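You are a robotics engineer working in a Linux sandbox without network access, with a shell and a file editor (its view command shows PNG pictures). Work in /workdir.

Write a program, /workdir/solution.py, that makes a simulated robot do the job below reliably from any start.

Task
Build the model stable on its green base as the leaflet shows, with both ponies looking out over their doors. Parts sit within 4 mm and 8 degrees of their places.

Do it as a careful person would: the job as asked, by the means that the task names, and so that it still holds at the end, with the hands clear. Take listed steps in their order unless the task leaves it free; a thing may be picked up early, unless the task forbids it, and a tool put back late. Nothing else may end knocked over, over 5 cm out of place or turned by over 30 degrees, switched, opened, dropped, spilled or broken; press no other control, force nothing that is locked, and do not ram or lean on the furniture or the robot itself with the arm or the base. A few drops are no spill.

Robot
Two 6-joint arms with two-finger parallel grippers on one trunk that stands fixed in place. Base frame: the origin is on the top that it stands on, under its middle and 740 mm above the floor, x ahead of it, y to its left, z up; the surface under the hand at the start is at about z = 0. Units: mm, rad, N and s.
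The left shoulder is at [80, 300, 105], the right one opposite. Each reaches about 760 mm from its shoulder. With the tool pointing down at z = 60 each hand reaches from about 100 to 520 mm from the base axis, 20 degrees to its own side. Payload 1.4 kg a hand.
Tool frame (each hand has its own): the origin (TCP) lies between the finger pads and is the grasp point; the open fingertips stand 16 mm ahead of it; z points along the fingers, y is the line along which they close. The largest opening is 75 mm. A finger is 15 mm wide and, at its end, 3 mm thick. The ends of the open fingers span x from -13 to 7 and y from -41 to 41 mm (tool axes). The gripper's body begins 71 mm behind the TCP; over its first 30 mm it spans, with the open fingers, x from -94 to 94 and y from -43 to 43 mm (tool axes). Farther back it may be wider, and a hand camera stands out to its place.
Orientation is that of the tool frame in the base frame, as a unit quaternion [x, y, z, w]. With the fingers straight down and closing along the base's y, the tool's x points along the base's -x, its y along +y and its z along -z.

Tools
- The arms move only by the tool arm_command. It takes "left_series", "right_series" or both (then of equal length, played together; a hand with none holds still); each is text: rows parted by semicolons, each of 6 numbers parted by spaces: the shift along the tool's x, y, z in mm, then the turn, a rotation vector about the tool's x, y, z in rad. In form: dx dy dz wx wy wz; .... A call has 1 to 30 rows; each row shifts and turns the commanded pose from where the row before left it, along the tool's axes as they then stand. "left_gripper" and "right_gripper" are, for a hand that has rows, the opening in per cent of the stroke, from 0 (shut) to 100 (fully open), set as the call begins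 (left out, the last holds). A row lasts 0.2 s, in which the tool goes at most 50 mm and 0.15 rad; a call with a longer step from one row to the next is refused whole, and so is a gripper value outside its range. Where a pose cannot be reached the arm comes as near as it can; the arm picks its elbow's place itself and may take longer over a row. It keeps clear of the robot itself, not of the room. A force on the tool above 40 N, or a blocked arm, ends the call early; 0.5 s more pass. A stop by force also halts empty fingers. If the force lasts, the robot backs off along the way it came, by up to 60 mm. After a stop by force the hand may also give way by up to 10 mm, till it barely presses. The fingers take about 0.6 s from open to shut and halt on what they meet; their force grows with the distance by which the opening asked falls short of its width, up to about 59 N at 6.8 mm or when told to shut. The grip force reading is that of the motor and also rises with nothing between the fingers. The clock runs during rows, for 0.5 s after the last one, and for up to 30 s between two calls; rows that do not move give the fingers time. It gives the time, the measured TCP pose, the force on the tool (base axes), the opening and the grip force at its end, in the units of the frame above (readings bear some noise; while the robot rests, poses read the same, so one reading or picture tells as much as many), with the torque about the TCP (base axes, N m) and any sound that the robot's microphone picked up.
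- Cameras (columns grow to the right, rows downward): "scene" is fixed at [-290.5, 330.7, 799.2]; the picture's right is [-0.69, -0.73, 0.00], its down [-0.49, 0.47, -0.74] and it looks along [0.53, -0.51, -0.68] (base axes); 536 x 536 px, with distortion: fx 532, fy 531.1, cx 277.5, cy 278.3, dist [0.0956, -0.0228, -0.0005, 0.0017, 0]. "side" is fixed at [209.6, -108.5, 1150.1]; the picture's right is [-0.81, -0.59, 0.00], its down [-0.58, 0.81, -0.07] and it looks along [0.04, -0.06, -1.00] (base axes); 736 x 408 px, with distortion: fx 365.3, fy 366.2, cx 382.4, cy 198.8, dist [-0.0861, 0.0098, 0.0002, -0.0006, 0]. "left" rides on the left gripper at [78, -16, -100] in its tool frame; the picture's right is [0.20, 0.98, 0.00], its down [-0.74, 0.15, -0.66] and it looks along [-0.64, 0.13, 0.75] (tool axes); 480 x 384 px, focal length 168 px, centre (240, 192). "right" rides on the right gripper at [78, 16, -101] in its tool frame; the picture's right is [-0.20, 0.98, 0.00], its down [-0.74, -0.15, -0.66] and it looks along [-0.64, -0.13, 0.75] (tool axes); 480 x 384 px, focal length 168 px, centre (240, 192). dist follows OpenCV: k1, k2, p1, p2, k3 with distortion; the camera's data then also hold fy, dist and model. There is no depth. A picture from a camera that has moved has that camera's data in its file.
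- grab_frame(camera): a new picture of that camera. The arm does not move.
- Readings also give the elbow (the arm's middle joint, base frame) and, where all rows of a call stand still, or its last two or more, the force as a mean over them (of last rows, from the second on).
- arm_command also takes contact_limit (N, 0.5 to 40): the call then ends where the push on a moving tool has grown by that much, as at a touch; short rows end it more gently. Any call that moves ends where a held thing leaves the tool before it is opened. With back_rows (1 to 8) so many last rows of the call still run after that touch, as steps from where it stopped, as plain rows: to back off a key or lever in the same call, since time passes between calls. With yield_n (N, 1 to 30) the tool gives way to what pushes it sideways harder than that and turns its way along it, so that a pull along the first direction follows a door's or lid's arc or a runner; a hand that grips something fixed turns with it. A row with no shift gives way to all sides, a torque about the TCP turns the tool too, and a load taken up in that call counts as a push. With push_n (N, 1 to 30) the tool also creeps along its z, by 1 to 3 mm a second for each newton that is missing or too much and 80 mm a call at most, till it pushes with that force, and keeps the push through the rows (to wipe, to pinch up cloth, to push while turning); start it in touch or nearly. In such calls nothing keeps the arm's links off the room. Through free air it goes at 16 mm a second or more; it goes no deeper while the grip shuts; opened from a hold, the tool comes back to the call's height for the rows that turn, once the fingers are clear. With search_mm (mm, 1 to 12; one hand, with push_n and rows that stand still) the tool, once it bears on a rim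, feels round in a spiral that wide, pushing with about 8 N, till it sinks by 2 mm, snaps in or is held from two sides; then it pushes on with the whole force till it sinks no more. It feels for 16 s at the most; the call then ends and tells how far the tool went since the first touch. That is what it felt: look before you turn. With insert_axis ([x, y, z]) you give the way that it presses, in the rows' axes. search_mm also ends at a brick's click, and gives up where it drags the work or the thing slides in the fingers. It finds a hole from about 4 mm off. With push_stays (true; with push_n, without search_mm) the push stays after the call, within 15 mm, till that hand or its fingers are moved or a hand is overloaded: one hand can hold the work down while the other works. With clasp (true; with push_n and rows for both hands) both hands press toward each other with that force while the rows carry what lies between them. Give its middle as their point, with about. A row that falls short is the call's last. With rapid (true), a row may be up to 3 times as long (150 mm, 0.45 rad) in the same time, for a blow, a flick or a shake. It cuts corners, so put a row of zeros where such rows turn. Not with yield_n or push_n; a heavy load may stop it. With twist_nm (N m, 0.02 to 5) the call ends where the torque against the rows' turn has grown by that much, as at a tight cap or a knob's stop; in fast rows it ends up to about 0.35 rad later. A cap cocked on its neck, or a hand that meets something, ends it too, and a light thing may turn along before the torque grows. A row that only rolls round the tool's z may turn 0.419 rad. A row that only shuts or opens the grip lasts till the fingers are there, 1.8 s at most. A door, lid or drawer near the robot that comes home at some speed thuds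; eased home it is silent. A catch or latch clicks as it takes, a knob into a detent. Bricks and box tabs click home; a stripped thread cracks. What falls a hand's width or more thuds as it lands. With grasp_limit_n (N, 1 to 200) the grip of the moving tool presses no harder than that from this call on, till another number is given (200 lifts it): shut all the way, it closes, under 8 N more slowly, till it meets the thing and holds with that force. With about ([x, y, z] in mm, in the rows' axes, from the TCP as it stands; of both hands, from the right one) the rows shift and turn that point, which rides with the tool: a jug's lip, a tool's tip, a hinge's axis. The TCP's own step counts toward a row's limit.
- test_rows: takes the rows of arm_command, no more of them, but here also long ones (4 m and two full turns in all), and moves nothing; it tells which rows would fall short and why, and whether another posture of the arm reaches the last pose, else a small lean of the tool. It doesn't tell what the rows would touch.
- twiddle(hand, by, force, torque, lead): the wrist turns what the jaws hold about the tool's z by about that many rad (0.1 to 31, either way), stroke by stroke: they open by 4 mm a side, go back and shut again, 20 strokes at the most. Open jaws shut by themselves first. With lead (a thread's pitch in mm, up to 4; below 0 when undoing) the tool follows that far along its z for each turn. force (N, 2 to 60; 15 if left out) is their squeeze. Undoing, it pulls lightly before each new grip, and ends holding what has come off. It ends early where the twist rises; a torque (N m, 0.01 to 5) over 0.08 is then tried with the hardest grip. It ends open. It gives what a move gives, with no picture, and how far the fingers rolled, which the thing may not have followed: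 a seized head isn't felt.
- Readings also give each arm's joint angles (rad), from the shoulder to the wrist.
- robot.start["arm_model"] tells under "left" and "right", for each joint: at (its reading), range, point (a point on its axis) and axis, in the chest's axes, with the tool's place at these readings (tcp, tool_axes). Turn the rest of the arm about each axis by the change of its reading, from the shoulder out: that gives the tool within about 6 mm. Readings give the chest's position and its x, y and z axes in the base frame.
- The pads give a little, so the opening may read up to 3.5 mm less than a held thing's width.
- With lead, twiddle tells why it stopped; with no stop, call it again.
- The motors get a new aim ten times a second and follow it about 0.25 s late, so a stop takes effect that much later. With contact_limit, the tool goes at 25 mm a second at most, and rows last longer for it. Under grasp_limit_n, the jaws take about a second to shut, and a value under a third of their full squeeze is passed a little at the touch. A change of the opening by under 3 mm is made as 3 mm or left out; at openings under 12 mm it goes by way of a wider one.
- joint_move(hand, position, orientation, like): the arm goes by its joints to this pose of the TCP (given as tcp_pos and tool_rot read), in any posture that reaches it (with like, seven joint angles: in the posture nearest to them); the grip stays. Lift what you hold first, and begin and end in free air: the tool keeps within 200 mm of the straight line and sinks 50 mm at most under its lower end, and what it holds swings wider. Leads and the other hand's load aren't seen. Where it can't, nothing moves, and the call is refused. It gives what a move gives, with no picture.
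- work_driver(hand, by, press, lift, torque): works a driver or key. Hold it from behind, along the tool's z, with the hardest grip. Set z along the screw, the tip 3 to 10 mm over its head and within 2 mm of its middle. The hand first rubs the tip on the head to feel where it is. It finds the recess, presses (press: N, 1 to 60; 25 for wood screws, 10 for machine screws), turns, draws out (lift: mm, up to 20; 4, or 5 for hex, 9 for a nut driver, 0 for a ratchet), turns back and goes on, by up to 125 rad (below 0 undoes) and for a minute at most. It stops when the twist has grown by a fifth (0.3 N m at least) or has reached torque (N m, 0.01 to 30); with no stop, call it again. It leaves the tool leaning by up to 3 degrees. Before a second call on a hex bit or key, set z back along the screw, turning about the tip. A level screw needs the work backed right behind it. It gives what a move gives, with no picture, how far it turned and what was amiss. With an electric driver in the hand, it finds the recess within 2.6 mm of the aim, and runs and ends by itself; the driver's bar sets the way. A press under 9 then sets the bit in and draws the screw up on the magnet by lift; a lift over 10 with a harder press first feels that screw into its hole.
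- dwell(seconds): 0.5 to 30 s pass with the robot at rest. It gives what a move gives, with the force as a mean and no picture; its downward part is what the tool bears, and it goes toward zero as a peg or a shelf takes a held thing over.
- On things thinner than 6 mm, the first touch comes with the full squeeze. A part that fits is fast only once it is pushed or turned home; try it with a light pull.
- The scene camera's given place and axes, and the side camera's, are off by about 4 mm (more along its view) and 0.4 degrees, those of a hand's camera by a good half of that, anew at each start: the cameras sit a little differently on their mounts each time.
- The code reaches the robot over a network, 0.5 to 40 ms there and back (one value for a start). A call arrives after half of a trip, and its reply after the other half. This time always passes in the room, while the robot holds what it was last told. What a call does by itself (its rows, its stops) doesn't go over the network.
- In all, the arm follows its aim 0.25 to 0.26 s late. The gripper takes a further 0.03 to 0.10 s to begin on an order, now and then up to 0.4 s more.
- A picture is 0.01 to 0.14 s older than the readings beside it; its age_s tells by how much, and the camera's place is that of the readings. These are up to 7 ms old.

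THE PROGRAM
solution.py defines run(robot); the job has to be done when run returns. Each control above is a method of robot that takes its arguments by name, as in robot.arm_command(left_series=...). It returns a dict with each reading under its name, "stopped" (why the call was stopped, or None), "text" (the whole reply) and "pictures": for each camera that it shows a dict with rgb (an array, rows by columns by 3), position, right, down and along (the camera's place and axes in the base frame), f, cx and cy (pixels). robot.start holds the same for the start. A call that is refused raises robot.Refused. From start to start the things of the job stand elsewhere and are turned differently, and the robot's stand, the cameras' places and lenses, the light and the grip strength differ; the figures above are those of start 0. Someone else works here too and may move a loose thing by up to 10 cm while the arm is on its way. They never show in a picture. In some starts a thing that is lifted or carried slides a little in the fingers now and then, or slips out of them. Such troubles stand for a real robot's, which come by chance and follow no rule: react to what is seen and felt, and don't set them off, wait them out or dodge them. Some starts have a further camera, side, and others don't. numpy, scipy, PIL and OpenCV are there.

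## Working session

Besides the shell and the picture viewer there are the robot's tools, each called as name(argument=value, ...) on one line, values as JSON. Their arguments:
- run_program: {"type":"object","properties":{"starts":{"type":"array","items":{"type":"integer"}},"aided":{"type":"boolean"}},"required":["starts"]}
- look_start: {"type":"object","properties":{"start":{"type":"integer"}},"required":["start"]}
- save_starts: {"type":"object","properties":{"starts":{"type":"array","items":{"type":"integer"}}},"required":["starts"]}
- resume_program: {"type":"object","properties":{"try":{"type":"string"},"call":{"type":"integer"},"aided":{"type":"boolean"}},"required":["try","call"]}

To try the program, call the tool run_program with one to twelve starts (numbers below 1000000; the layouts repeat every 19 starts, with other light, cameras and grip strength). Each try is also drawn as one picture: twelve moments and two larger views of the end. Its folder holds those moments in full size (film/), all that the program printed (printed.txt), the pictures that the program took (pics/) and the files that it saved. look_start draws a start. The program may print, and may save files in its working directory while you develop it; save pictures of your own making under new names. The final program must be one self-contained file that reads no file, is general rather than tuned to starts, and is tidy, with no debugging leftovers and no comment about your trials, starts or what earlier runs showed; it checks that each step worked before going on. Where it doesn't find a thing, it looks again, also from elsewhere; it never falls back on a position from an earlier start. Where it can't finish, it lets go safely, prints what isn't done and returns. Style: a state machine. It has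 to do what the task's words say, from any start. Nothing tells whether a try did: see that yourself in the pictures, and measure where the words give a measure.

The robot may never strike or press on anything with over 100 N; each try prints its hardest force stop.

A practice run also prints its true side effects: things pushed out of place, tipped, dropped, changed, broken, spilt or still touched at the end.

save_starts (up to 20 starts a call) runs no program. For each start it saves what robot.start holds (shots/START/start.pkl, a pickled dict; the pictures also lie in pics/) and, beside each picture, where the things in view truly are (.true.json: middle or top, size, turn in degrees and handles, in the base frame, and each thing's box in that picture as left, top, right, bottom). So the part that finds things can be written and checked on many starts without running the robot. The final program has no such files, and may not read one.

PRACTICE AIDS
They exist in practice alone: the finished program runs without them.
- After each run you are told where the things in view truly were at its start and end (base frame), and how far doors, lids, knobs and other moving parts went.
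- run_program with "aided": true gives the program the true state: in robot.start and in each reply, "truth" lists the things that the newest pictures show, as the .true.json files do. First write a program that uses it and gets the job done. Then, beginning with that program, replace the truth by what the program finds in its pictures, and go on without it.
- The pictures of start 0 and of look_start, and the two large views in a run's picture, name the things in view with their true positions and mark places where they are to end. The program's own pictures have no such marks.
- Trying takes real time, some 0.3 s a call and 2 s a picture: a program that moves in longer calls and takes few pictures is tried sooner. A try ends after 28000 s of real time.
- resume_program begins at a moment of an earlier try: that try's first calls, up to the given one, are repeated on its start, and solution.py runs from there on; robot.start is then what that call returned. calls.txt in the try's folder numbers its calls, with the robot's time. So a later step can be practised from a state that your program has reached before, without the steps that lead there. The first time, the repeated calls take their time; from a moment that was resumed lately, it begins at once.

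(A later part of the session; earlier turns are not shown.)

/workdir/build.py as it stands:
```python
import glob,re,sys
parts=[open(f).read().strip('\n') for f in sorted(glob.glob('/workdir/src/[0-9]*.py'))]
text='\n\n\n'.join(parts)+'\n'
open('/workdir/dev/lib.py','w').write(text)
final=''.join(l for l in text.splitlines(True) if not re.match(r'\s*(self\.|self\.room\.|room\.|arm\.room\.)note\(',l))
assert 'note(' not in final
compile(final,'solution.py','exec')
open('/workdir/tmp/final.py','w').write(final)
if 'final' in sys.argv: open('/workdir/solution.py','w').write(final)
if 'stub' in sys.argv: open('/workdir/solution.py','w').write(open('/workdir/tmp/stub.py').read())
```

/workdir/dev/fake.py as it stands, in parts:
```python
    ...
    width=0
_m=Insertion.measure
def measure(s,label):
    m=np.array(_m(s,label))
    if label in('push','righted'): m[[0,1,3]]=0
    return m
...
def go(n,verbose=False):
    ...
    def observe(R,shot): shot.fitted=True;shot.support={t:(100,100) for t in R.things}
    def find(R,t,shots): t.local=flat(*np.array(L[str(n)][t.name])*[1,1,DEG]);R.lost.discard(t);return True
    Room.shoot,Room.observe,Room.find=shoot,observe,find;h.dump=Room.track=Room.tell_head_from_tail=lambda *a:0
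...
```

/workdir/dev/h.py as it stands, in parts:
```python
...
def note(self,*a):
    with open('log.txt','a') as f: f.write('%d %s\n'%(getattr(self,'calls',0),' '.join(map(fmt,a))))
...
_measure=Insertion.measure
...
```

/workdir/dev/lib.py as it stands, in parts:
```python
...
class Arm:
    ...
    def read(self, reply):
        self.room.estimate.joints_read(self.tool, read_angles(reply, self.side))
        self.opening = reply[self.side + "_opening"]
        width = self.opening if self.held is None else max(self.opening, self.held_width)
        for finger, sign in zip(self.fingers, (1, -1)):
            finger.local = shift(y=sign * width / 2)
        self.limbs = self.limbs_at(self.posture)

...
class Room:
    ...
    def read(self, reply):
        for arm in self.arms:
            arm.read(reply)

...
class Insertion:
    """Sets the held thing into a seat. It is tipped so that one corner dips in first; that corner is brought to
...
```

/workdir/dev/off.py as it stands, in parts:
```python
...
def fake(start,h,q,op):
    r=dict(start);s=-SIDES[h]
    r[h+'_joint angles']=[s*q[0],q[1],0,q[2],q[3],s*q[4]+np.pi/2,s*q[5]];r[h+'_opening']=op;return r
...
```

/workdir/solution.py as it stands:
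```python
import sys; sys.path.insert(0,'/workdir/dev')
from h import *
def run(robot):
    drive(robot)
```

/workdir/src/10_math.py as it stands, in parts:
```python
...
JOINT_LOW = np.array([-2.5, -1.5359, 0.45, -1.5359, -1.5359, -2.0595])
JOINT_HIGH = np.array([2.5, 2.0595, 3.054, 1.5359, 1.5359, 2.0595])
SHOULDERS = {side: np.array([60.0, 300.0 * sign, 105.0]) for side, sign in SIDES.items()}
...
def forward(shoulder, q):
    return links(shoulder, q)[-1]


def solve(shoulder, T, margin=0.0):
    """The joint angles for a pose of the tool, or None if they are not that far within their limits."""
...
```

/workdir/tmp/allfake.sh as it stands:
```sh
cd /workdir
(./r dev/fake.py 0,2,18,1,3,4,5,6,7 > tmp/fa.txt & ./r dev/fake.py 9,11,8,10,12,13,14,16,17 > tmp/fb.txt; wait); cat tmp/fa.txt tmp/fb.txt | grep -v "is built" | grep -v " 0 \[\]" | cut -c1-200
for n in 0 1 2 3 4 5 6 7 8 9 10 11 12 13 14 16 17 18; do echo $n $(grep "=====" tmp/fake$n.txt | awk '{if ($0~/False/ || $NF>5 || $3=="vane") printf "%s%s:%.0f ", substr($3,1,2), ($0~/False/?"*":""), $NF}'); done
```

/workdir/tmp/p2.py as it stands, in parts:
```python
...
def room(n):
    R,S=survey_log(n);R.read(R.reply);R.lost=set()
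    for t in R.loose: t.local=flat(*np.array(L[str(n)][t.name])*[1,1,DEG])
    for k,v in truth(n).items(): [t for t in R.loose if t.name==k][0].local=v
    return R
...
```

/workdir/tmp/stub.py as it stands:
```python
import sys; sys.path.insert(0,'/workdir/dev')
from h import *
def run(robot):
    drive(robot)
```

```bash
cd /workdir; python - <<'E'
p='dev/fake.py';s=open(p).read()
a=s.index("_m=Insertion.measure");b=s.index("def go(")
s=s[:a]+'''def measure(s,**k):
    m=np.array(h._measure(s,**k));who=sys._getframe(1).f_code.co_name
    if who=='nestle': m[[0,1,3]]=0
    s.room.note(who,m)
    return m
Insertion.measure=measure
'''+s[b:]
s=s.replace("R.lost.discard(t);return True","R.lost.discard(t);R.unseen.discard(t);return True")
open(p,'w').write(s)
E
python build.py; time bash tmp/allfake.sh
```

```text
0 placed 18 calls 450 pics 284 rows 3664 retries 0 34s 2 ['68 TOUCH -0.38 39.68 (np.int64(34), 112)', '68 TOUCH -0.06 43.77 (np.int64(40), 112)'] 
18 placed 18 calls 476 pics 302 rows 3692 retries 0 66s 1 ['327 TOUCH -0.17 27.78 (np.int64(0), 112)'] 
3 placed 18 calls 542 pics 345 rows 4171 retries 0 53s 6 ['456 TOUCH -1.30 19.42 (np.int64(23), 112)', '456 TOUCH -1.30 19.42 (np.int64(23), 112)'] 481 TOUCH -0.14 24.96 (np.int64(56), 112)
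10 placed 18 calls 472 pics 297 rows 3778 retries 0 51s 3 ['404 TOUCH -0.79 18.51 (np.int64(23), 112)', '404 TOUCH -0.79 18.51 (np.int64(23), 112)'] 404 TOUCH -0.79 18.51 (np.int64(23), 112)
12 placed 8 calls 247 pics 156 rows 2058 retries 0 36s 7 ['215 STOP None out of reach', '215 TROUBLE the right hand was stopped on its way'] 247 TROUBLE the fingers do not get to the post
14 placed 18 calls 459 pics 294 rows 3470 retries 0 37s 1 ['308 TOUCH -0.40 37.35 (np.int64(34), 112)'] 
0 sw*:2 va:4
1 po*:2 wa*:2 wa*:2 sw*:1 va:3
2 tr*:3 br*:1 sw*:1 va:3
3 po*:4 wa*:2 wa:6 wa*:2 wa:5 wa*:2 do:5 do:5 sw*:1 va:3
4 do:5 va:3
5 va:4
6 po*:3 wa:5 wa*:2 sw*:1 va:3
7 wa:5 wa:7 wa:7 va:3
8 do*:2 va:4
9 gr*:1 wa:7 wa:5 sw*:2 sw*:1 va:4
10 wa*:2 do:5 va:3
11 po*:3 wa*:2 wa*:2 sw*:1 va:3
12 br*:2 po*:3
13 gr:5 po*:3 wa*:2 sw*:1 va:3
14 sw*:1 ro*:2 va:3
16 gr:6 wa*:2 do:5 sw*:1 va:3
17 gr*:2 do*:2 sw*:1 va:3
18 gr*:5 do*:3 sw*:1 va:3
real	7m10.967s
user	13m59.924s
sys	0m0.248s
```

```bash
cd /workdir; cat src/50_arm.py src/45_parts.py
```

```text
# ---------------------------------------------------------------- driving an arm

class Trouble(Exception):
    """A step did not work out."""


class NoWay(Trouble):
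    """A hand cannot get somewhere, and has not moved."""


RELEASE = 4.0  # How far each finger opens to let go.
EMPTY = 1.2  # Shut fingers with a smaller opening hold nothing.


def read_pose(reply, side):
    return pose(Rotation.from_quat(reply[side + "_tool_rot"]).as_matrix(), reply[side + "_tcp_pos"])


def read_angles(reply, side):
    angles, sign = reply[side + "_joint angles"], -SIDES[side]
    return np.array([sign * angles[0], angles[1], angles[3], angles[4], sign * (angles[5] - np.pi / 2), sign * angles[6]])


class Arm:
    """One arm with its gripper and camera. Goals are true poses; it allows for the readings' errors and for friction."""
    STICK = 0.002
    STIFFNESS = np.array([80, 80, 80, 10, 10, 10]) * 1e3

    def __init__(self, room, side, reply):
        self.room, self.side, estimate = room, side, room.estimate
        self.tool = estimate.add(Tool(side), Tool.SPREAD)
        self.camera = estimate.add(Frame("camera", self.tool, camera_mount(side)), (2, 2, 3, 0.005, 0.005, 0.005))
        self.fingers = [estimate.add(Frame("finger", self.tool, np.eye(4), finger_shape(sign)), np.zeros(6))
                        for sign in (1, -1)]
        self.rest = self.station(200, 200, 15, 60)
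        self.limbs = self.parked_limbs = self.limbs_at(solve(self.tool.shoulder, self.rest))
        self.friction, self.bias = np.array([5.0, 7.0, 6.0, 9.0, 9.0, 8.0]) * 1e-3, np.zeros(6)
        self.commanded, self.command = read_pose(reply, side), read_angles(reply, side)
        self.opening, self.shut, self.held, self.held_width = FULL_OPENING, False, None, 0.0
        self.read(reply)

    def read(self, reply):
        self.room.estimate.joints_read(self.tool, read_angles(reply, self.side))
        self.opening = reply[self.side + "_opening"]
        width = self.opening if self.held is None else max(self.opening, self.held_width)
        for finger, sign in zip(self.fingers, (1, -1)):
            finger.local = shift(y=sign * width / 2)
        self.limbs = self.limbs_at(self.posture)

    def limbs_at(self, posture):
        frames = links(self.tool.shoulder, posture)
        return [Frame("limb", None, frames[k], shape) for k, shape in LIMBS.items()]

    @property
    def posture(self):
        return self.tool.true_angles(self.tool.angles)

    def balls(self, loaded=True):
        """The balls that ride with the tool."""
        balls = hand_balls(self.side, self.opening)
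        if self.held is not None and loaded:
            balls = np.vstack([balls, moved_balls(self.held.local, outline_balls(self.held.shape))])
        return balls

    def send(self, commands, **options):
        """Commands these joint angles, one row each (more where a step is too long). Tells whether all rows ran."""
        poses = [forward(SHOULDERS[self.side], q) for q in commands]
        poses = [T for A, B in zip([self.commanded] + poses, poses) for T in line(A, B, 48, 0.145)]
        for first in range(0, len(poses), 30):
            batch = poses[first:first + 30]
            rows = [untwist(inverse(A) @ B) for A, B in zip([self.commanded] + batch, batch)]
            series = ";".join(" ".join(f"{value:.6f}" for value in row) for row in rows)
            reply = self.room.call("arm_command", **{self.side + "_series": series}, **options)
            self.commanded, self.command = batch[-1], commands[-1]
            whole = not reply["stopped"] and "out of reach" not in reply["text"]
            if not whole:
                self.commanded, self.command = read_pose(reply, self.side), self.tool.angles
            if self.held and self.opening < EMPTY:
                raise Trouble(f"the {self.held.name} slipped out of the fingers")
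            if not whole:
                return False
        return True

    def follow(self, postures, free=True):
        """Moves through these true postures, leading each joint by its friction. Free moves teach that friction."""
        reached, command = self.tool.angles.copy(), self.command.copy()
        direction, commands = np.zeros(6), []
        for posture in postures:
            goal = self.tool.read_angles(posture)
            moves = abs(goal - reached) > self.STICK
            direction[moves], reached[moves] = np.sign(goal - reached)[moves], goal[moves]
            command = np.where(direction == 0, command, reached + self.bias + direction * self.friction)
            commands.append(np.clip(command, JOINT_LOW + 0.005, JOINT_HIGH - 0.005))
        whole = self.send(commands)
        if free and not whole and joint_distance(self.posture, postures[-1]) > 12:
            raise Trouble(f"the {self.side} hand was stopped on its way")
        if free and whole:
            short = np.clip(reached - self.tool.angles, -0.012, 0.012) * abs(direction)
            self.bias = np.clip(self.bias + 0.35 * short, -0.03, 0.03)
            self.friction = np.clip(self.friction + 0.12 * short * direction, 0.002, 0.025)

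    def postures(self, poses):
        postures = [solve(self.tool.shoulder, T) for T in poses]
        if any(q is None for q in postures):
            raise NoWay(f"the {self.side} hand cannot reach that")
        return postures

    def slide(self, *goals, step=12.0, start=None, free=True):
        """Moves in straight lines through these poses, by this many mm a row; from start, to keep up a push."""
        corners = [self.tool.world if start is None else start, *goals]
        poses = [T for A, B in itertools.pairwise(corners) for T in line(A, B, step, step / 200)]
        self.follow(self.postures(poses), free)

    def pressing(self, T, point, force):
        """The goal to give so that the hand, if it is stopped at a pose, presses with a force at a point."""
        q = self.postures([T])[0]
        torques = np.r_[force, np.cross(point, force)] @ joint_motions(self.tool.shoulder, q)
        return forward(self.tool.shoulder, np.clip(q + torques / self.STIFFNESS, JOINT_LOW + 0.01, JOINT_HIGH - 0.01))

    def release(self):
        """Takes the strain off whatever the fingers hold, and opens them a little."""
        width = self.held_width if self.held else self.opening + 1
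        self.send([self.tool.angles + self.bias])
        self.held = None
        self.grip(min(width + 2 * RELEASE, FULL_OPENING))

    def withdraw(self):
        """Leaves a tight spot in a straight line."""
        space, hand = self.room.space(self, self.held), self.balls()
        ways = (way_out(self.tool, self.tool.world, hand, space, leeway) for leeway in (0, 1, 2.5, 4))
        there = next((way for way in ways if way is not None), self.tool.world)
        if apart(there, self.tool.world)[0] > 1:
            self.slide(there, step=8)

    def travel(self, goal):
        """Moves to a pose by a way that keeps clear of everything."""
        self.withdraw()
        space, hand = self.room.space(self, self.held), self.balls()
        way = None
        for margin in (30.0, 20.0, 12.0):
            way = way or find_way(self.posture, self.postures([goal])[0],
                                  lambda q: space.arm_gap(self.tool, q, hand), self.room.estimate.random, margin)
        if way is None:
            raise NoWay(f"the {self.side} hand finds no way")
        lengths = np.r_[0, np.cumsum(joint_distance(np.array(way[1:]), np.array(way[:-1])) + 1e-6)]
        gone, postures = 0.0, []
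        while gone < lengths[-1]:
            q = np.array([np.interp(gone, lengths, column) for column in np.transpose(way)])
            postures.append(q)
            gone += np.clip(min(0.7 * space.arm_gap(self.tool, q, hand), 10 + 0.6 * gone,
                                10 + 0.4 * (lengths[-1] - gone)), 8, 45)
        self.follow(postures[1:] + [way[-1]])

    def grip(self, width, **options):
        """Sets the fingers to this opening, or shuts them."""
        self.shut = not width
        self.send([self.command] * 3, **{self.side + "_gripper": 100 * width / FULL_OPENING}, **options)

    def look(self, subject=None, doubt=0.0):
        """Takes a picture and fits what is known to it."""
        shot = self.room.shoot(self, subject, doubt)
        self.room.observe(shot)
        return shot

    def station(self, reach, height, tilt, bearing):
        """A pose of the hand at a bearing from its shoulder, in degrees outward."""
        return (shift(*SHOULDERS[self.side][:2]) @ rot_z(bearing * DEG * SIDES[self.side]) @ shift(reach, 0, height)
                @ rot_y(np.pi - tilt * DEG))

    def park(self):
        if apart(self.rest, self.tool.world)[0] > 30:
            self.travel(self.rest)

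    def viewpoints(self, point):
        """Poses well above the parts from which the camera has a good view of a point, the best first."""
        way, found, given = point - self.tool.shoulder, [], []
        space, hand = self.room.space(self, self.held), self.balls()
        for turn, tilt, height, back in itertools.product((0, -0.5, 0.5), (0, 12, 24, 36, 48), (160, 190, 230, 280),
                                                          (-30, 0, 30, 60, 100, 150, 220)):
            T = flat(*point[:2], np.arctan2(way[1], way[0]) + turn, height) @ shift(-back) @ rot_y(np.pi - tilt * DEG)
            q, seen = solve(self.tool.shoulder, T, 0.08), apply(inverse(T @ self.camera.local), point)
            if q is not None and seen[2] > 50:
                found.append((norm(seen) / 100 + ((seen[1] / seen[2] + 0.35) / 0.4) ** 2 + abs(turn), T, q))
        for _, T, q in sorted(found, key=lambda entry: entry[0]):
            if (all(apart(T, other)[0] > 50 for other in given) and space.arm_gap(self.tool, q, hand) > 25
                    and own_gap(self.tool, q, hand) > 25):
                given.append(T)
                yield T
# ---------------------------------------------------------------- the kinds of parts and how they may be held

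class Grip:
    """A way to hold a part: the tool's pose in the part's frame, the width between the pads, and how poor it is."""

    def __init__(self, tool, width, cost=0.0):
        self.pose, self.width, self.cost = tool, width, cost


def grip_at(point, yaw, tilt, width, cost=0.0, outward=0.0):
    """A grip from above; the angles are in degrees."""
    tool = shift(*point) @ rot_z(yaw * DEG) @ shift(outward) @ rot_y(np.pi - tilt * DEG)
    return Grip(tool, width, cost + ((tilt - 12) / 35) ** 2)


class Foot:
    """The end of a part that goes into a seat (or over it, if it is a cap), given by half its length and width.
    It is fed in tipped, with its far ends higher by rise; its low corner dips in at some inset from its place."""

    def __init__(self, half, inset, dip, rise, cap=False):
        self.half, self.inset, self.dip, self.sense = np.array(half, float), inset, dip, -1 if cap else 1
        self.tips = np.minimum(np.arctan2(rise, 2 * self.half - 3), 16 * DEG)
        self.corners = sorted({(x, y * int(self.half[1] > 0)) for x in (1, -1) for y in (1, -1)})

    def tipped(self, corner, inset, height, part=1.0):
        """The part's pose over the seat's rim, with that corner low, so far inside its place and so high."""
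        about_y, about_x = part * self.tips * corner * (1, -1)
        return (shift(*np.multiply(corner, -inset * self.sense), height)
                @ about(np.r_[self.half * corner, 0], twist((0, 0, 0, about_x, about_y, 0))))


class Kind:
    """What parts of one kind share. They look the same after a turn of 2 pi / turns; the open fingers leave them
    some room on each side; they are let go at a drop above their seat's floor; in a rack they may lean about x and y."""

    def __init__(self, name, shape, grips=(), foot=None, turns=1, room=10.0, force=50.0, drop=0.0, leans=(0, 0)):
        self.name, self.shape, self.grips, self.foot = name, shape, grips, foot
        self.turns, self.room, self.force, self.drop, self.leans = turns, room, force, drop, leans


def panel_grips(heights):
    return [grip_at((0, 0, z), yaw, tilt, 5, cost + abs(outward + 4) / 25, outward) for z, cost in heights
            for yaw in (0, 180) for tilt in (0, 10, 17, 24, 30, 36) for outward in (-34, -28, -16, -4, 8, 20, 26)]


def post_grips():
    return [grip_at((0, 0, z), yaw, tilt, 18, (z - 76) / 40) for z in (76, 88, 100) for yaw in (0, 90, 180, 270)
            for tilt in (0, 10, 20, 30, 38, 46, 54)]


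def pony_grips():
    return [grip_at((x, 0, 47), yaw, tilt, 16, abs(x + 4) / 15) for x in (-4, -15, 8) for yaw in (0, 180)
            for tilt in range(-40, 51, 10)]


def trough_grips():
    return [grip_at((0, 0, 24.5), yaw, tilt, width, width / 50) for yaw, width in ((0, 22), (90, 50), (180, 22), (270, 50))
            for tilt in (-20, -10, 0, 10, 20, 30)]


def roof_grips():
    return [grip_at((0, 0, z), yaw, tilt, 26, z - 63) for yaw, z in ((0, 63), (90, 65), (180, 63), (270, 65))
            for tilt in (0, 10, 20, 28, 36, 44)]


def vane_grips():
    return [grip_at((0, 0, 48), yaw, tilt, 6, outward=-3) for yaw in (0, 180) for tilt in (0, 10, 20, 28, 36, 44, 52)]


def base_grips():
    """One fingertip in a socket, the other at the base's edge."""
    spans = [(x, -68.2, 57.6, abs(x) / 100) for x in (-110, 0, 110)] + [(0, 93.2, 7.6, 2)]
    return [grip_at((x, y, 25.5), yaw, 20, width, cost, -5.5) for x, y, width, cost in spans for yaw in (0, 180)]


WALL_GRIPS, PANEL_FOOT = panel_grips([(57, 0), (70, 0.6), (84, 1.5)]), Foot((PANEL_HALF, 0), 2.2, 3.2, 10)
BASE = Kind("base", base_shape(), base_grips(), room=6.5)
POST = Kind("post", post_shape(), post_grips(), Foot((9, 9), 4.5, 3.6, 5.5), 4, room=7)
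WALL = Kind("wall", wall_shape(), WALL_GRIPS, PANEL_FOOT, 2, room=6, leans=(0.07, 0))
DIVIDER = Kind("divider", divider_shape(), WALL_GRIPS, PANEL_FOOT, 2, room=6, leans=(0.07, 0))
DOOR = Kind("door", door_shape(), panel_grips([(42, 0), (49, 0.3), (56, 1)]), PANEL_FOOT, 2, room=6, drop=16, leans=(0.07, 0))
ROOF = Kind("roof", roof_shape(), roof_grips(), Foot((122, 67), 2.5, 3.6, 8, cap=True), 2, room=8)
TROUGH = Kind("trough", trough_shape(), trough_grips(), Foot((25, 11), 4.5, 3, 5.5), 2, force=30)
PONIES = [Kind(coat + " pony", pony_shape(coat + " coat"), pony_grips(), Foot((29, 14), 4.5, 3, 5.5), room=8, force=30)
          for coat in ("brown", "grey")]
VANE = Kind("vane", vane_shape(), vane_grips(), Foot((2.1, 2.1), 2.1, 2.5, 5.5), room=8, leans=(0.05, 0.05))
LEAFLET, POST_RACK = Kind("leaflet", leaflet_shape()), Kind("post rack", post_rack_shape())
PANEL_RACK = Kind("panel rack", panel_rack_shape())


class Thing(Frame):
    """A thing of the job. It stands in a seat, or else on the table, or it is in a hand."""

    def __init__(self, kind, seat=None):
        super().__init__(kind.name, seat and seat.parent, seat.local if seat else np.eye(4), kind.shape)
        self.kind, self.seat, self.failures = kind, seat, []


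class Seat:
    """A place for a part, as its pose on a parent (or the table). It sinks so deep into a hole, or else into the
    grooves of the posts that stand in two other seats."""

    def __init__(self, kind, parent, local, depth, between=()):
        self.kind, self.parent, self.local, self.depth, self.between = kind, parent, local, depth, between

    @property
    def world(self):
        return self.local if self.parent is None else self.parent.world @ self.local


def stable_seats(base, roof):
    """The places of all parts on the base, step by step as the leaflet shows them."""
    groove, sunk, middle = POST_HEIGHT - SOCKET_DEPTH, BASE_TOP - RECESS_DEPTH, STALLS[0][1]
    posts = [Seat(POST, base, shift(x, y, BASE_TOP - SOCKET_DEPTH), SOCKET_DEPTH) for x, y in SOCKETS]

    def panels(kind, *pairs):
        return [Seat(kind, base, span(*(np.r_[SOCKETS[k], BASE_TOP] for k in pair)), groove, [posts[k] for k in pair])
                for pair in pairs]

    return [[Seat(TROUGH, base, shift(*TROUGH_PLACE, sunk), RECESS_DEPTH)],
            [Seat(kind, base, flat(x, y, -np.pi / 2, sunk), RECESS_DEPTH) for kind, (x, y) in zip(PONIES, STALLS)],
            posts, panels(DIVIDER, (4, 1)), panels(WALL, (0, 1), (1, 2), (3, 0), (5, 2)), panels(DOOR, (3, 4), (4, 5)),
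            [Seat(ROOF, base, shift(0, middle, 116.5), 5.5)],
            [Seat(VANE, roof, shift(z=CUPOLA_TOP - 14), 14)]]
```

```bash
cd /workdir; awk '$1>=195' tmp/fake12.txt | cut -c1-170 | head -60; cat src/70_plan.py
```

```text
198 take post [0.2 1.0 0.9 -0.2 0.0 0.2] 100 100 400 400
199 take post [1.1 0.5 -0.1 -0.1 0.2 0.0] 100 100 400 400
200 take post [-0.0 1.0 0.7 -0.4 -0.1 -0.0] 100 100 400 400
202 opening 17.0
203 in hand post [0.0 0.0 -0.7 0.0 0.1 0.0] 100 100 opening 17.0
203 set
203 signs [-1.0 1.0]
206 refit post 0.95 0.95
206 hold [54.8 0.0 52.0 165.6 -0.0 -70.5] 100 100 800 800
207 aim [4.0 5.3 5.8 -4.0]
208 enter [5.4 5.8 -2.0 -4.3]
209 nestle [0.0 0.0 -4.4 0.0]
210 nestle [0.0 0.0 -9.7 0.0]
211 lower [-0.1 0.2 -11.2 -0.2]
214 refit post 0.95 0.95
214 left post [0.0 0.0 0.0 0.0 0.0 0.0] 100 100
215 STOP None out of reach
215 TROUBLE the right hand was stopped on its way
216 STOP None out of reach
216 TROUBLE the right hand was stopped on its way
218 refit post rack 0.98 0.98
218 inspect post 100 100 300 300
218 ===== post [-110.0 -30.0] left False [38.0 0.0 65.8 110.4 -110.4 -29.6] 2.93
221 take post [-1.0 0.9 0.0 -0.1 -0.2 -0.1] 100 100 300 300
222 take post [1.6 -0.2 0.2 0.1 0.3 0.2] 100 100 300 300
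223 take post [2.2 -0.3 1.5 -0.1 0.4 0.2] 100 100 300 300
225 opening 17.0
226 in hand post [-2.2 0.0 -1.5 0.0 -0.4 -0.0] 100 100 opening 17.0
226 set
226 signs [1.0 1.0]
228 refit post 0.95 0.95
228 hold [35.3 0.0 64.6 110.7 -110.7 -29.2] 100 100 200 200
229 aim [4.6 4.5 4.5 -3.1]
230 enter [4.3 4.6 -4.4 -3.3]
231 nestle [0.0 0.0 -5.0 0.0]
232 nestle [0.0 0.0 -9.5 0.0]
233 lower [-0.6 1.0 -18.4 -1.0]
236 refit post 0.95 0.95
236 left post [0.0 0.0 0.0 0.0 0.0 0.0] 100 100
239 refit post rack 0.98 0.98
239 inspect post 100 100 300 300
239 ===== post [-110.0 -30.0] right True [26.0 0.0 71.4 116.4 -116.4 -20.5] 1.87
240 TOUCH -0.20 65.94 (np.int64(36), 112)
241 TOUCH -0.19 65.79 (np.int64(36), 112)
242 take post [36.1 26.5 -38.6 -5.0 -0.9 -2.4] 100 100 300 300
243 take post [32.9 23.3 -35.4 -4.4 -0.9 -2.1] 100 100 300 300
244 take post [33.4 19.8 -31.0 -3.5 -0.6 -2.8] 100 100 300 300
245 take post [29.9 18.7 -30.7 -3.2 -1.0 -2.6] 100 100 300 300
246 take post [28.1 16.2 -28.7 -2.7 -0.9 -2.6] 100 100 300 300
247 take post [26.7 12.6 -27.4 -2.3 -0.8 -3.0] 100 100 300 300
247 TROUBLE the fingers do not get to the post
# ---------------------------------------------------------------- choosing arms, grips and resting places

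class Move:
    """One arm takes a thing by a grip and sets it into a seat, turned about the vertical and with one corner first;
    or it drags it there."""

    def __init__(self, arm, thing, grip, seat, turn=0.0, cost=0.0, dragged=False):
        self.arm, self.thing, self.grip, self.seat = arm, thing, grip, seat
        self.turn, self.cost, self.corner, self.dragged = turn, cost, (0, 0), dragged


class Planner:
    """Plans for one thing in the room as it is now. The bolder it is (0 to 1), the less room it asks for."""
    RELAY_COST = 4.0

    def __init__(self, room, thing, boldness=0.0):
        self.room, self.thing, self.kind, self.boldness = room, thing, thing.kind, boldness
        self.spaces = {arm: room.space(arm, *room.family(thing), alone=True) for arm in room.arms}
        self.least = np.array([0.045, 1.2, 4]) - boldness * np.array([0.03, 2.2, 3.5])

    def awkwardness(self, arm, grip, room_to_open, poses):
        """Grows as the hand nears a joint's limit or an obstacle with the thing at these poses."""
        hand, cost = hand_balls(arm.side, grip.width + 2 * room_to_open), 0.0
        for T in poses:
            q = solve(arm.tool.shoulder, T @ grip.pose, self.least[0])
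            if q is None:
                return np.inf
            fingers, rest = map(min, np.split(self.spaces[arm].arm_gaps(arm.tool, q, hand), [2 * len(FINGER_BALLS)]))
            if fingers < self.least[1] or rest < self.least[2]:
                return np.inf
            cost = max(cost, 0.12 / slack(q) + 4 / max(fingers, 0.5) + 8 / rest)
        return cost

    def taking(self, arm, grip, world, depth):
        likeness = sum(np.exp(-apart(grip.pose, failed.grip.pose)[1] / 0.3) for failed in self.thing.failures
                       if failed.arm is arm)
        return grip.cost + likeness + self.awkwardness(arm, grip, self.kind.room, [world, shift(z=depth + 8) @ upright(world)])

    def setting(self, arm, grip, world, depth):
        far = norm(world[:2, 3] - arm.tool.shoulder[:2]) / 400
        lifts = [depth + (6 if depth > 50 else 14), depth / 2, self.kind.drop * (depth > 50)]
        return far ** 2 + self.awkwardness(arm, grip, RELEASE, [shift(z=z) @ world for z in lifts])

    def feeding(self, move, corner):
        """How awkward it is to feed the thing into its seat with this corner first."""
        foot, rim = self.kind.foot, move.seat.world @ rot_z(move.turn) @ shift(z=move.seat.depth)
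        poses = [rim @ foot.tipped(corner, inset, height) for inset, height in (
            (foot.inset, 10), (foot.inset, -foot.dip), (-2, -foot.dip))]
        nearside = np.dot(corner, move.grip.pose[:2, 0])
        failures = sum(failed.seat is move.seat and failed.corner == corner for failed in self.thing.failures)
        return self.awkwardness(move.arm, move.grip, 0, poses) + 0.3 * (1 + nearside) + 2 * failures

    def way_in(self, arm, grip, world, room_to_open):
        """The pose from which the open hand can go straight to a grip on the thing at this pose, or None."""
        space = self.spaces[arm].with_solids([(world @ T, half) for T, half in self.thing.shape.solids])
        return way_out(arm.tool, world @ grip.pose, hand_balls(arm.side, grip.width + 2 * room_to_open), space, self.boldness)

    def moves(self, arm, grip, seat, cost):
        turns = 2 * np.pi * np.arange(self.kind.turns) / self.kind.turns
        return [Move(arm, self.thing, grip, seat, turn, cost + self.setting(arm, grip, seat.world @ rot_z(turn), seat.depth))
                for turn in turns]

    def best_of(self, moves, world=None, limit=np.inf):
        """The best of some moves (from a pose, if the thing is yet to be taken) that can be carried out, or None."""
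        best = None
        for move in sorted(moves, key=lambda move: move.cost):
            if move.cost >= limit - 0.3:
                break
            if move.seat.depth:
                extra, move.corner = min((self.feeding(move, corner), corner) for corner in self.kind.foot.corners)
                move.cost += 0.4 * extra
            end = shift(z=self.kind.drop * bool(move.seat.between)) @ move.seat.world @ rot_z(move.turn)
            if (move.cost < limit and self.way_in(move.arm, move.grip, end, RELEASE) is not None
                    and (world is None or self.way_in(move.arm, move.grip, world, self.kind.room) is not None)):
                best, limit = move, move.cost
        return best

    def best_move(self, world, depth, seat, limit=np.inf):
        """The best move from a pose into a seat, or None."""
        moves = []
        for arm, grip in itertools.product(self.room.arms, self.kind.grips):
            cost = self.taking(arm, grip, world, depth)
            if cost < limit:
                moves += self.moves(arm, grip, seat, cost)
        return self.best_of(moves, world, limit)

    def best_drag(self, world, seat, limit=np.inf):
        """The best move from a pose into a seat that does not lift the thing, or None."""
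        way, best = [world] + line(world, seat.world, 15, 0.15), None
        for arm, grip in itertools.product(self.room.arms, self.kind.grips):
            cost = grip.cost + self.awkwardness(arm, grip, self.kind.room, way[::-1])
            if cost < limit and all(self.way_in(arm, grip, T, self.kind.room) is not None for T in (world, seat.world)):
                best, limit = Move(arm, self.thing, grip, seat, cost=cost, dragged=True), cost
        return best

    def onward(self, arm, seats):
        """The best move into one of these seats for the thing as it lies in the hand, or None."""
        grip = Grip(inverse(self.thing.local), arm.held_width)
        return self.best_of([move for seat in seats for move in self.moves(arm, grip, seat, 0)])

    def resting_places(self, seat):
        """Free seats of the racks and, for what can stand there, free places on the table on the way to a seat."""
        room, random = self.room, self.room.estimate.random
        places = [Seat(self.kind, other.parent, other.local, other.depth) for other in room.rack_seats
                  if other.kind.foot is self.kind.foot]
        if self.kind is VANE:
            return [Seat(VANE, hole.parent, hole.local @ rot_z(angle * DEG), hole.depth)
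                    for hole in places for angle in range(0, 360, 15)]
        if places:
            return [place for place in places if all(apart(place.world, thing.world)[0] > 10 or thing.seat is None
                                                     for thing in room.things)]
        balls, space = outline_balls(self.thing.shape), room.space(None, self.thing, table=False)
        for _ in range(600):
            part = random.random()
            spot = part * self.thing.world[:2, 3] + (1 - part) * seat.world[:2, 3] + random.normal(size=2) * 80
            world = flat(*spot, random.uniform(-np.pi, np.pi))
            if len(places) < 30 and 150 < spot[0] < 500 and space.gap(moved_balls(world, balls)) > 20:
                places.append(Seat(self.kind, None, world, 0))
        return places

    def next_move(self, seat, sooner=None):
        """The move that brings the thing into a seat, or else to a place from which it can be brought there.
        Such a first move may be planned for the room as it is sooner."""
        thing, swivels = self.thing, self.kind is VANE and self.thing.parent is self.room.post_rack
        depth, sooner = thing.seat.depth if thing.seat else 0, sooner or self
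        best, ends = self.best_move(thing.world, depth, seat), []
        limit = np.inf if best is None else best.cost - self.RELAY_COST
        for place in self.resting_places(seat) if limit > 4 else []:
            second = self.best_move(place.world, place.depth, seat, limit)
            if second:
                ends.append(place)
                spare = 2 * (limit - second.cost)
                first = sooner.best_drag(thing.world, place, spare) if swivels else sooner.best_move(thing.world, depth, place, spare)
                if first:
                    best, limit = first, second.cost + first.cost / 2
        return sooner.first_stroke(seat, ends) if swivels and not best else best

    def first_stroke(self, seat, ends):
        """The first of two strokes that turn the vane in its hole to one of these places, or None."""
        strokes = [self.best_drag(self.thing.world, place) for place in self.resting_places(seat)
                   if any(self.best_drag(place.world, end) for end in ends)]
        return min(filter(None, strokes), key=lambda move: move.cost, default=None)


def early_swivel(room):
    """The stroke that the vane needs before it can be taken, to be made while the roof is not yet in the way; or None."""
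    (roof_seat,), (vane_seat,) = room.steps[-2:]
    sooner, memory = Planner(room, room.vane), room.estimate.remember()
    room.roof.parent, room.roof.local = roof_seat.parent, roof_seat.local
    move = Planner(room, room.vane).next_move(vane_seat, sooner)
    room.estimate.recall(memory)
    return move if move and move.dragged else None


def next_goal(room):
    """The next place of the leaflet's steps, the farthest first, and a part for it; None when all are filled."""
    def distance(frame):
        return norm(frame.world[:3, 3] - room.nearest_arm(room.base).tool.shoulder)

    for free in filter(None, map(room.vacant, room.steps)):
        seat = max(free, key=distance)
        spare = [thing for thing in room.things if thing.kind is seat.kind and not room.in_place(thing)]
        return seat, min(spare, key=lambda thing: (thing.seat in room.rack_seats, distance(thing)))
    return None


def rehearse(room, base, limit=np.inf):
    """How hard it would be to build the stable on a base at this pose, or anything over the limit."""
    memory, total = room.estimate.remember(), 0.0
    room.base.local = base
    while total < limit and (goal := next_goal(room)):
        seat, thing = goal
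        move = thing is room.roof and early_swivel(room) or Planner(room, thing).next_move(seat)
        total += move.cost + 0.5 * max(move.cost - 4, 0) ** 2 + 2 * (move.seat is not seat) if move else 100
        thing, seat = (move.thing, move.seat) if move else (thing, seat)
        thing.seat, thing.parent, thing.local = seat, seat.parent, seat.local
    room.estimate.recall(memory)
    return total


def building_ease(room, arm, base):
    """How far from their limits the joints can stay when the tall panels are fed into a base at this pose."""
    grips, hand = [grip for grip in WALL_GRIPS if grip.cost < 0.3], hand_balls(arm.side, 14)

    def ease(seat, grip):
        postures = [solve(arm.tool.shoulder, base @ shift(z=z) @ seat.local @ grip.pose, -1) for z in (seat.depth + 6, 0)]
        if any(q is None for q in postures):
            return -1
        return min(min(slack(q), own_gap(arm.tool, q, hand) / 60) for q in postures)

    return min(max(ease(seat, grip) for grip in grips) for step in room.steps for seat in step if seat.kind in (WALL, DIVIDER))


def base_moves(room):
    """Moves that slide the base to different places, the most promising first."""
    base, planner, random = room.base, Planner(room, room.base), room.estimate.random
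    arm = room.nearest_arm(base)
    balls, space = outline_balls(base.shape), room.space(None, *room.family(base), table=False)
    least, found, given = min(10, space.gap(moved_balls(base.world, balls)) - 1), [], []

    def cost(world):
        distance, angle = apart(base.world, world)
        crowding = 12 / max(space.gap(moved_balls(world, balls)), 1)
        return 25 * max(0, 0.2 - building_ease(room, arm, world)) + distance / 150 + angle / 3 + crowding

    for turn in range(1500):
        centre, width = (random.choice([T for _, T in found[:8]]), 0.2) if found and turn > 900 else (base.world, 1.0)
        step = random.uniform(-1, 1, 3) * (150, 150, 1) * width * random.random() ** 0.5
        world = shift(*step[:2]) @ centre @ rot_z(step[2])
        if all(space.gap(moved_balls(T, balls)) > least for T in line(base.world, world, 15, 0.1)[::-1]):
            found = sorted(found + [(cost(world), world)], key=lambda entry: entry[0])
    for _, world in found:
        if all(np.dot(apart(world, other), (1, 130)) > 35 for other in given):
            move = planner.best_drag(base.world, Seat(BASE, None, world, 0), 6)
            if move:
                given.append(world)
                yield move


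def base_move(room):
    """The move that slides the base to where it is easiest to build on it, or None if it is as well left alone."""
    best, limit = None, np.inf
    for count, move in enumerate(itertools.islice(base_moves(room), 8)):
        if count >= 3 and limit < 100:
            break
        total = rehearse(room, move.seat.world, limit)
        room.note("rehearse", move.seat.world, float(total))
        if total < limit:
            best, limit = move, total
    return best if rehearse(room, room.base.world, limit + 2) >= limit + 2 else None
```

```bash
cd /workdir; cat > tmp/t.py <<'E'
import fake,lib,h
from fake import *
_send=Arm.send
def send(self,commands,**o):
    if getattr(self.room,'calls',0) in (214,):
        print('from',self.command*1, self.side)
        np.set_printoptions(precision=3)
        for q in commands: 
            q2=solve(SHOULDERS[self.side],forward(SHOULDERS[self.side],q))
            print(q, None if q2 is None else abs(q2-q).max().round(3))
        print(JOINT_LOW,JOINT_HIGH)
        raise SystemExit
    return _send(self,commands,**o)
Arm.send=send
go(12)
E
./r tmp/t.py; sed -n '/^def solve/,/^def /p' src/10_math.py; sed -n '/^def find_way/,$p' src/40_space.py
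```

```text
from [ 1.4 -0.2  2.1  1.4  0.8  1.8] right
[ 1.417 -0.244  2.125  1.416  0.778  1.817] 0.0
[ 1.419 -0.269  2.134  1.418  0.77   1.832] 0.0
[ 1.422 -0.295  2.143  1.418  0.762  1.847] 0.0
[ 1.425 -0.322  2.152  1.418  0.754  1.862] 0.0
[ 1.425 -0.35   2.152  1.398  0.745  1.875] 0.0
[ 1.402 -0.373  2.118  1.381  0.737  1.882] 0.0
[ 1.376 -0.387  2.1    1.377  0.737  1.866] 0.0
[ 1.345 -0.399  2.083  1.377  0.757  1.863] 0.0
[ 1.315 -0.411  2.066  1.377  0.761  1.859] 0.0
[ 1.283 -0.424  2.048  1.377  0.764  1.855] 0.0
[ 1.248 -0.438  2.029  1.377  0.768  1.85 ] 0.0
[ 1.205 -0.455  2.005  1.377  0.773  1.845] 0.0
[ 1.15  -0.476  1.975  1.377  0.779  1.838] 0.0
[ 1.08  -0.504  1.936  1.377  0.787  1.829] 0.0
[ 1.004 -0.534  1.894  1.377  0.795  1.819] 0.0
[ 0.929 -0.564  1.852  1.377  0.804  1.809] 0.0
[ 0.853 -0.594  1.81   1.377  0.812  1.799] 0.0
[ 0.778 -0.623  1.769  1.377  0.82   1.79 ] 0.0
[ 0.706 -0.652  1.729  1.377  0.828  1.781] 0.0
[ 0.636 -0.679  1.69   1.377  0.836  1.772] 0.0
[ 0.569 -0.706  1.653  1.377  0.844  1.763] 0.0
[ 0.504 -0.732  1.617  1.377  0.851  1.755] 0.0
[ 0.44  -0.757  1.581  1.377  0.858  1.747] 0.0
[ 0.378 -0.782  1.547  1.377  0.865  1.739] 0.0
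[ 0.317 -0.806  1.513  1.377  0.872  1.731] 0.0
[ 0.258 -0.829  1.48   1.377  0.878  1.723] None
[ 0.199 -0.852  1.448  1.377  0.885  1.716] None
[ 0.142 -0.875  1.417  1.377  0.891  1.708] None
[ 0.086 -0.897  1.386  1.377  0.897  1.701] None
[ 0.032 -0.918  1.355  1.377  0.903  1.694] None
[-0.004 -0.918  1.347  1.377  0.881  1.67 ] None
[ 0.016 -0.858  1.399  1.396  0.848  1.608] None
[ 0.022 -0.808  1.44   1.399  0.812  1.543] None
[-0.014 -0.768  1.471  1.402  0.772  1.469] 0.0
[-0.072 -0.741  1.488  1.402  0.728  1.385] 0.0
[-0.133 -0.713  1.505  1.404  0.683  1.299] 0.0
[-0.195 -0.684  1.523  1.404  0.636  1.211] 0.0
[-0.258 -0.654  1.541  1.407  0.588  1.12 ] 0.0
[-0.324 -0.624  1.56   1.407  0.538  1.027] 0.0
[-0.391 -0.592  1.58   1.41   0.487  0.931] 0.0
[-0.461 -0.56   1.6    1.41   0.435  0.832] 0.0
[-0.532 -0.527  1.62   1.413  0.381  0.73 ] 0.0
[-0.603 -0.494  1.641  1.413  0.327  0.629] 0.0
[-0.674 -0.461  1.662  1.416  0.274  0.527] 0.0
[-0.745 -0.428  1.682  1.416  0.22   0.426] 0.0
[-0.817 -0.394  1.703  1.419  0.166  0.324] 0.0
[-0.888 -0.361  1.723  1.419  0.113  0.223] 0.0
[-0.959 -0.328  1.744  1.422  0.059  0.122] 0.0
[-1.012 -0.303  1.759  1.422  0.019  0.046] 0.0
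[-1.044 -0.289  1.768  1.422 -0.005  0.001] 0.0
[-1.054 -0.289  1.768  1.422 -0.008 -0.007] 0.0
[-2.5   -1.536  0.45  -1.536 -1.536 -2.059] [2.5   2.059 3.054 1.536 1.536 2.059]
def solve(shoulder, T, margin=0.0):
    """The joint angles for a pose of the tool, or None if they are not that far within their limits."""
    wrist = T[:3, 3] - T[:3, :3] @ TOOL - shoulder
    yaw = np.arctan2(wrist[1], wrist[0])
    M = rot_z(-yaw) @ T
    pitch = np.arctan2(M[0, 2], M[2, 2]) % (2 * np.pi)
    r, z = np.hypot(wrist[0], wrist[1]) - 20 - WRIST * np.sin(pitch), wrist[2] - WRIST * np.cos(pitch)
    forearm = np.hypot(FOREARM[0], FOREARM[2])
    cosine = (r * r + z * z - UPPER_ARM ** 2 - forearm ** 2) / (2 * UPPER_ARM * forearm)
    if abs(cosine) > 1:
        return None
    bend = np.arccos(cosine)
    upper = np.arctan2(r, z) - np.arctan2(forearm * np.sin(bend), UPPER_ARM + forearm * cosine)
    elbow = bend + np.arctan2(-FOREARM[0], FOREARM[2])
    q = np.array([yaw, upper, elbow, pitch - upper - elbow, -np.arcsin(np.clip(M[1, 2], -1, 1)),
                  np.arctan2(M[1, 0], M[1, 1])])
    return q if slack(q) >= margin else None


def slack(q):
def find_way(start, goal, gap, random, margin=25.0):
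    """Postures that lead from start to goal with gap(q) above a margin, which may narrow near the ends; or None."""
    ends = [(q, min(margin, gap(q) - 2)) for q in (start, goal)]

    def spare(q):
        return gap(q) - min([margin] + [least + 0.08 * joint_distance(q, end) for end, least in ends])

    def advance(a, b):
        """The farthest posture toward b that can be reached from a, and whether that is b."""
        length, gone, reached = joint_distance(a, b), 0.0, a
        while True:
            q = a + (b - a) * min(gone / max(length, 1e-9), 1)
            room = spare(q)
            if room < 0:
                return reached, False
            if gone >= length:
                return b, True
            reached, gone = q, gone + max(6.0, 0.8 * room)

    def grow(tree, target):
        nearest = min(tree, key=lambda way: joint_distance(way[-1], target))
        reached, arrived = advance(nearest[-1], target)
        if arrived or joint_distance(reached, nearest[-1]) > 10:
            tree.append(nearest + [reached])
        return arrived

    def shorten(way):
        for _ in range(25 * (len(way) > 2)):
            i, j = sorted(random.choice(len(way) - 1, 2, replace=False))
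            a, b = (way[k] + (way[k + 1] - way[k]) * random.random() for k in (i, j))
            if advance(a, b)[1]:
                way = way[:i + 1] + [a, b] + way[j + 1:]
        return way

    if advance(start, goal)[1]:
        return [start, goal]
    trees = [[start]], [[goal]]
    for turn in range(400):
        mine, other = trees[turn % 2], trees[1 - turn % 2]
        middle = start + (goal - start) * random.random() + np.array([0, -0.15, -0.15, 0, 0, 0])
        target = np.clip(middle + random.normal(size=6) * min(0.15 + turn / 300, 0.7), JOINT_LOW + 0.05, JOINT_HIGH - 0.05)
        grow(mine, target)
        if grow(other, mine[-1][-1]):
            return shorten(trees[0][-1] + trees[1][-1][-2::-1])
    return None
```

```bash
cd /workdir; sed -n '1,/^def find_way/p' src/40_space.py; sed -n '/^def links/,/^def solve/p;/^def slack/,/^class/p' src/10_math.py | head -70
```

```text
# ---------------------------------------------------------------- free space

def beads(a, b, radius, count):
    """Balls (x, y, z, radius) along a line."""
    return np.column_stack([np.linspace(a, b, count), np.full(count, radius)])


def camera_mount(side):
    sign = SIDES[side]
    axes = np.array([(0.203 * sign, 0.979, 0), (-0.738, 0.153 * sign, -0.657), (-0.643, 0.133 * sign, 0.754)]).T
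    return pose(Rotation.from_matrix(axes).as_matrix(), (78, -16 * sign, -100.5))


def finger_balls():
    """Balls that fill the finger on the side of +y, with its pad at y = 0."""
    balls = []
    for z in (14.5, 9, 3, -4, -12, -21, -31, -42, -54):
        front, back, inner, outer = (np.interp(-z, -FINGER[:, 0], FINGER[:, k]) for k in range(1, 5))
        radius = (outer - inner) / 2
        ends = (front + 1 - radius, inner + radius, z), (back + min(radius, 4), inner + radius, z)
        balls.append(beads(*ends, radius, 2 + int((front - back) / (4 * radius + 2))))
    return np.vstack(balls + [beads((-2, 15, -66), (-80, 15, -66), 12, 5)])


def gripper_balls(side):
    """Balls that fill the gripper's body and the camera, in the tool's frame."""
    lens = camera_mount(side)[:3, 3] + (7, 0, -8)
    rails = [beads((x, -36, -86), (x, 36, -86), 15, 5) for x in (-5, -30, -55, -80)]
    return np.vstack(rails + [beads((-44, 0, -115), (-44, 0, -175), 38, 3), beads((-10, 0, -135), lens, 10, 7),
                              [(*lens, 21)]])


FULL_OPENING = 75.0
FINGER_BALLS = finger_balls()
GRIPPER_BALLS = {side: gripper_balls(side) for side in SIDES}
LINK_BALLS = {1: beads((0, 0, 130), (0, 0, UPPER_ARM), 45, 4), 2: beads((-60, 0, 50), FOREARM, 42, 5),
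              3: beads((0, 0, WRIST), (-65, 0, WRIST), 40, 3)}


def outline_balls(shape):
    """Points on the edges of a shape's solids."""
    points = []
    for T, half in shape.solids:
        for k, signs in itertools.product(range(3), itertools.product((-1, 1), repeat=2)):
            ends = np.array([np.insert(signs, k, end) for end in (-1, 1)]) * half
            points.append(beads(*apply(T, ends), 0, 2 + int(half[k] / 7)))
    return np.vstack(points)


def moved_balls(T, balls):
    return np.column_stack([apply(T, balls[:, :3]), balls[:, 3]])


def hand_balls(side, opening):
    finger = FINGER_BALLS + (0, opening / 2, 0, 0)
    return np.vstack([finger, finger * (1, -1, 1, 1), GRIPPER_BALLS[side]])


def own_gap(tool, q, hand):
    """How far the hand is from where the robot keeps it off its own upper arm and shoulder."""
    if q[2] < 1.9:
        return np.inf
    frames = links(np.array([0, 0, SHOULDERS[tool.side][2]]), tool.read_angles(q))
    balls = moved_balls(frames[6], hand)
    along = apply(inverse(frames[1]), balls[:, :3])
    along[:, 2] -= np.clip(along[:, 2], 0, UPPER_ARM)
    foot = np.maximum(abs(balls[:, :3]) - (38, 100, 54), 0)
    return np.min(np.minimum(norm(along, axis=1) - 49, norm(foot, axis=1) - 5) - balls[:, 3])


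TABLE_SOLID = shift(z=-500), (3000, 3000, 500)
LIMBS = {link: Shape().box(low, high, "unknown").done() for link, low, high in (
    (1, (-42, -42, 0), (42, 42, UPPER_ARM + 42)), (2, (-100, -42, 0), (0, 42, FOREARM[2] + 40)),
    (3, (-95, -40, 0), (40, 40, WRIST + 40)), (6, (-100, -50, -190), (18, 50, -64)))}


def trunk_shape():
    """The robot's mast with its foot, and the shoulders on their plates."""
    shape = Shape().box((-46, -46, 0), (46, 46, 75), "unknown").box((-30, -25, 75), (25, 25, 650), "unknown")
    for x, y, z in SHOULDERS.values():
        shape.box((x - 40, y - 40, 0), (x + 40, y + 40, z), "unknown")
        shape.box((x - 40, y - 100, 0), (x + 40, y + 100, 5), "unknown")
    return shape.done()


class Space:
    """Boxes to keep clear of."""

    def __init__(self, solids):
        self.solids = solids
        backs = np.array([inverse(T) for T, _ in solids], np.float32)
        self.turns = backs[:, :3, :3].transpose(1, 0, 2).reshape(-1, 3)
        self.shifts = backs[:, :3, 3].T[:, :, None]
        self.halves = np.array([half for _, half in solids], np.float32).T[:, :, None]

    def with_solids(self, solids):
        return Space(self.solids + solids)

    def gaps(self, balls):
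        """How far each ball is from the nearest box."""
        local = (self.turns @ balls[:, :3].T.astype(np.float32)).reshape(3, -1, len(balls)) + self.shifts
        beyond = abs(local) - self.halves
        outside = np.sqrt(np.sum(np.maximum(beyond, 0) ** 2, 0)) + np.minimum(beyond.max(0), 0)
        return outside.min(0) - balls[:, 3]

    def gap(self, balls):
        return float(self.gaps(balls).min())

    def arm_gaps(self, tool, q, hand):
        """The gaps of an arm in this posture, beginning with those of the balls that ride with the tool."""
        frames = links(tool.shoulder, q)
        balls = [moved_balls(frames[6], hand)] + [moved_balls(frames[k], LINK_BALLS[k]) for k in LINK_BALLS]
        return np.append(self.gaps(np.vstack(balls)), 2 * own_gap(tool, q, hand))

    def arm_gap(self, tool, q, hand):
        return float(self.arm_gaps(tool, q, hand).min())


def way_out(tool, T, hand, space, leeway=0.0):
    """The nearest pose clear of everything that the hand can go to in a straight line without turning, or None.
    With some mm of leeway it may pass closer to things."""
    level = np.cross(T[:3, 1], UP)
    ways = np.array([UP, -T[:3, 2], UP + level, UP - level, level, -level])
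    ways, least = list(ways / norm(ways, axis=1, keepdims=True)), None
    for length in range(0, 150, 10):
        for way in ways.copy():
            there = pose(p=length * way) @ T
            q = solve(tool.shoulder, there, 0.03 - 0.01 * leeway)
            gap = -np.inf if q is None else space.arm_gap(tool, q, hand) + leeway
            least = min(gap - 0.7, 4) - leeway if least is None else least
            if gap > 14:
                return there
            if not gap > least:
                ways = [other for other in ways if other is not way]
    return None


JOINT_REACH = np.array([500.0, 500.0, 450.0, 340.0, 280.0, 130.0])


def joint_distance(a, b):
    return norm((a - b) * JOINT_REACH, axis=-1)


def find_way(start, goal, gap, random, margin=25.0):
def links(shoulder, q):
    """The frames of the six joints and that of the tool."""
    steps = (pose(p=shoulder) @ rot_z(q[0]), shift(20) @ rot_y(q[1]), shift(z=UPPER_ARM) @ rot_y(q[2]),
             pose(p=FOREARM) @ rot_y(q[3]), shift(z=WRIST) @ rot_x(q[4]), rot_z(q[5]), pose(p=TOOL))
    return list(itertools.accumulate(steps, np.matmul))


def forward(shoulder, q):
    return links(shoulder, q)[-1]


def solve(shoulder, T, margin=0.0):
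def slack(q):
    """How far the nearest joint is from its limit."""
    return min((q - JOINT_LOW).min(), (JOINT_HIGH - q).min())


def joint_motions(shoulder, q):
    """The tool's twist in the base frame for a turn of each joint (6 x 6)."""
    frames = np.array(links(shoulder, q)[:6])
    axes = frames[np.arange(6), :3, JOINT_AXES]
    return np.vstack([np.cross(frames[:, :3, 3], axes).T, axes.T])
```

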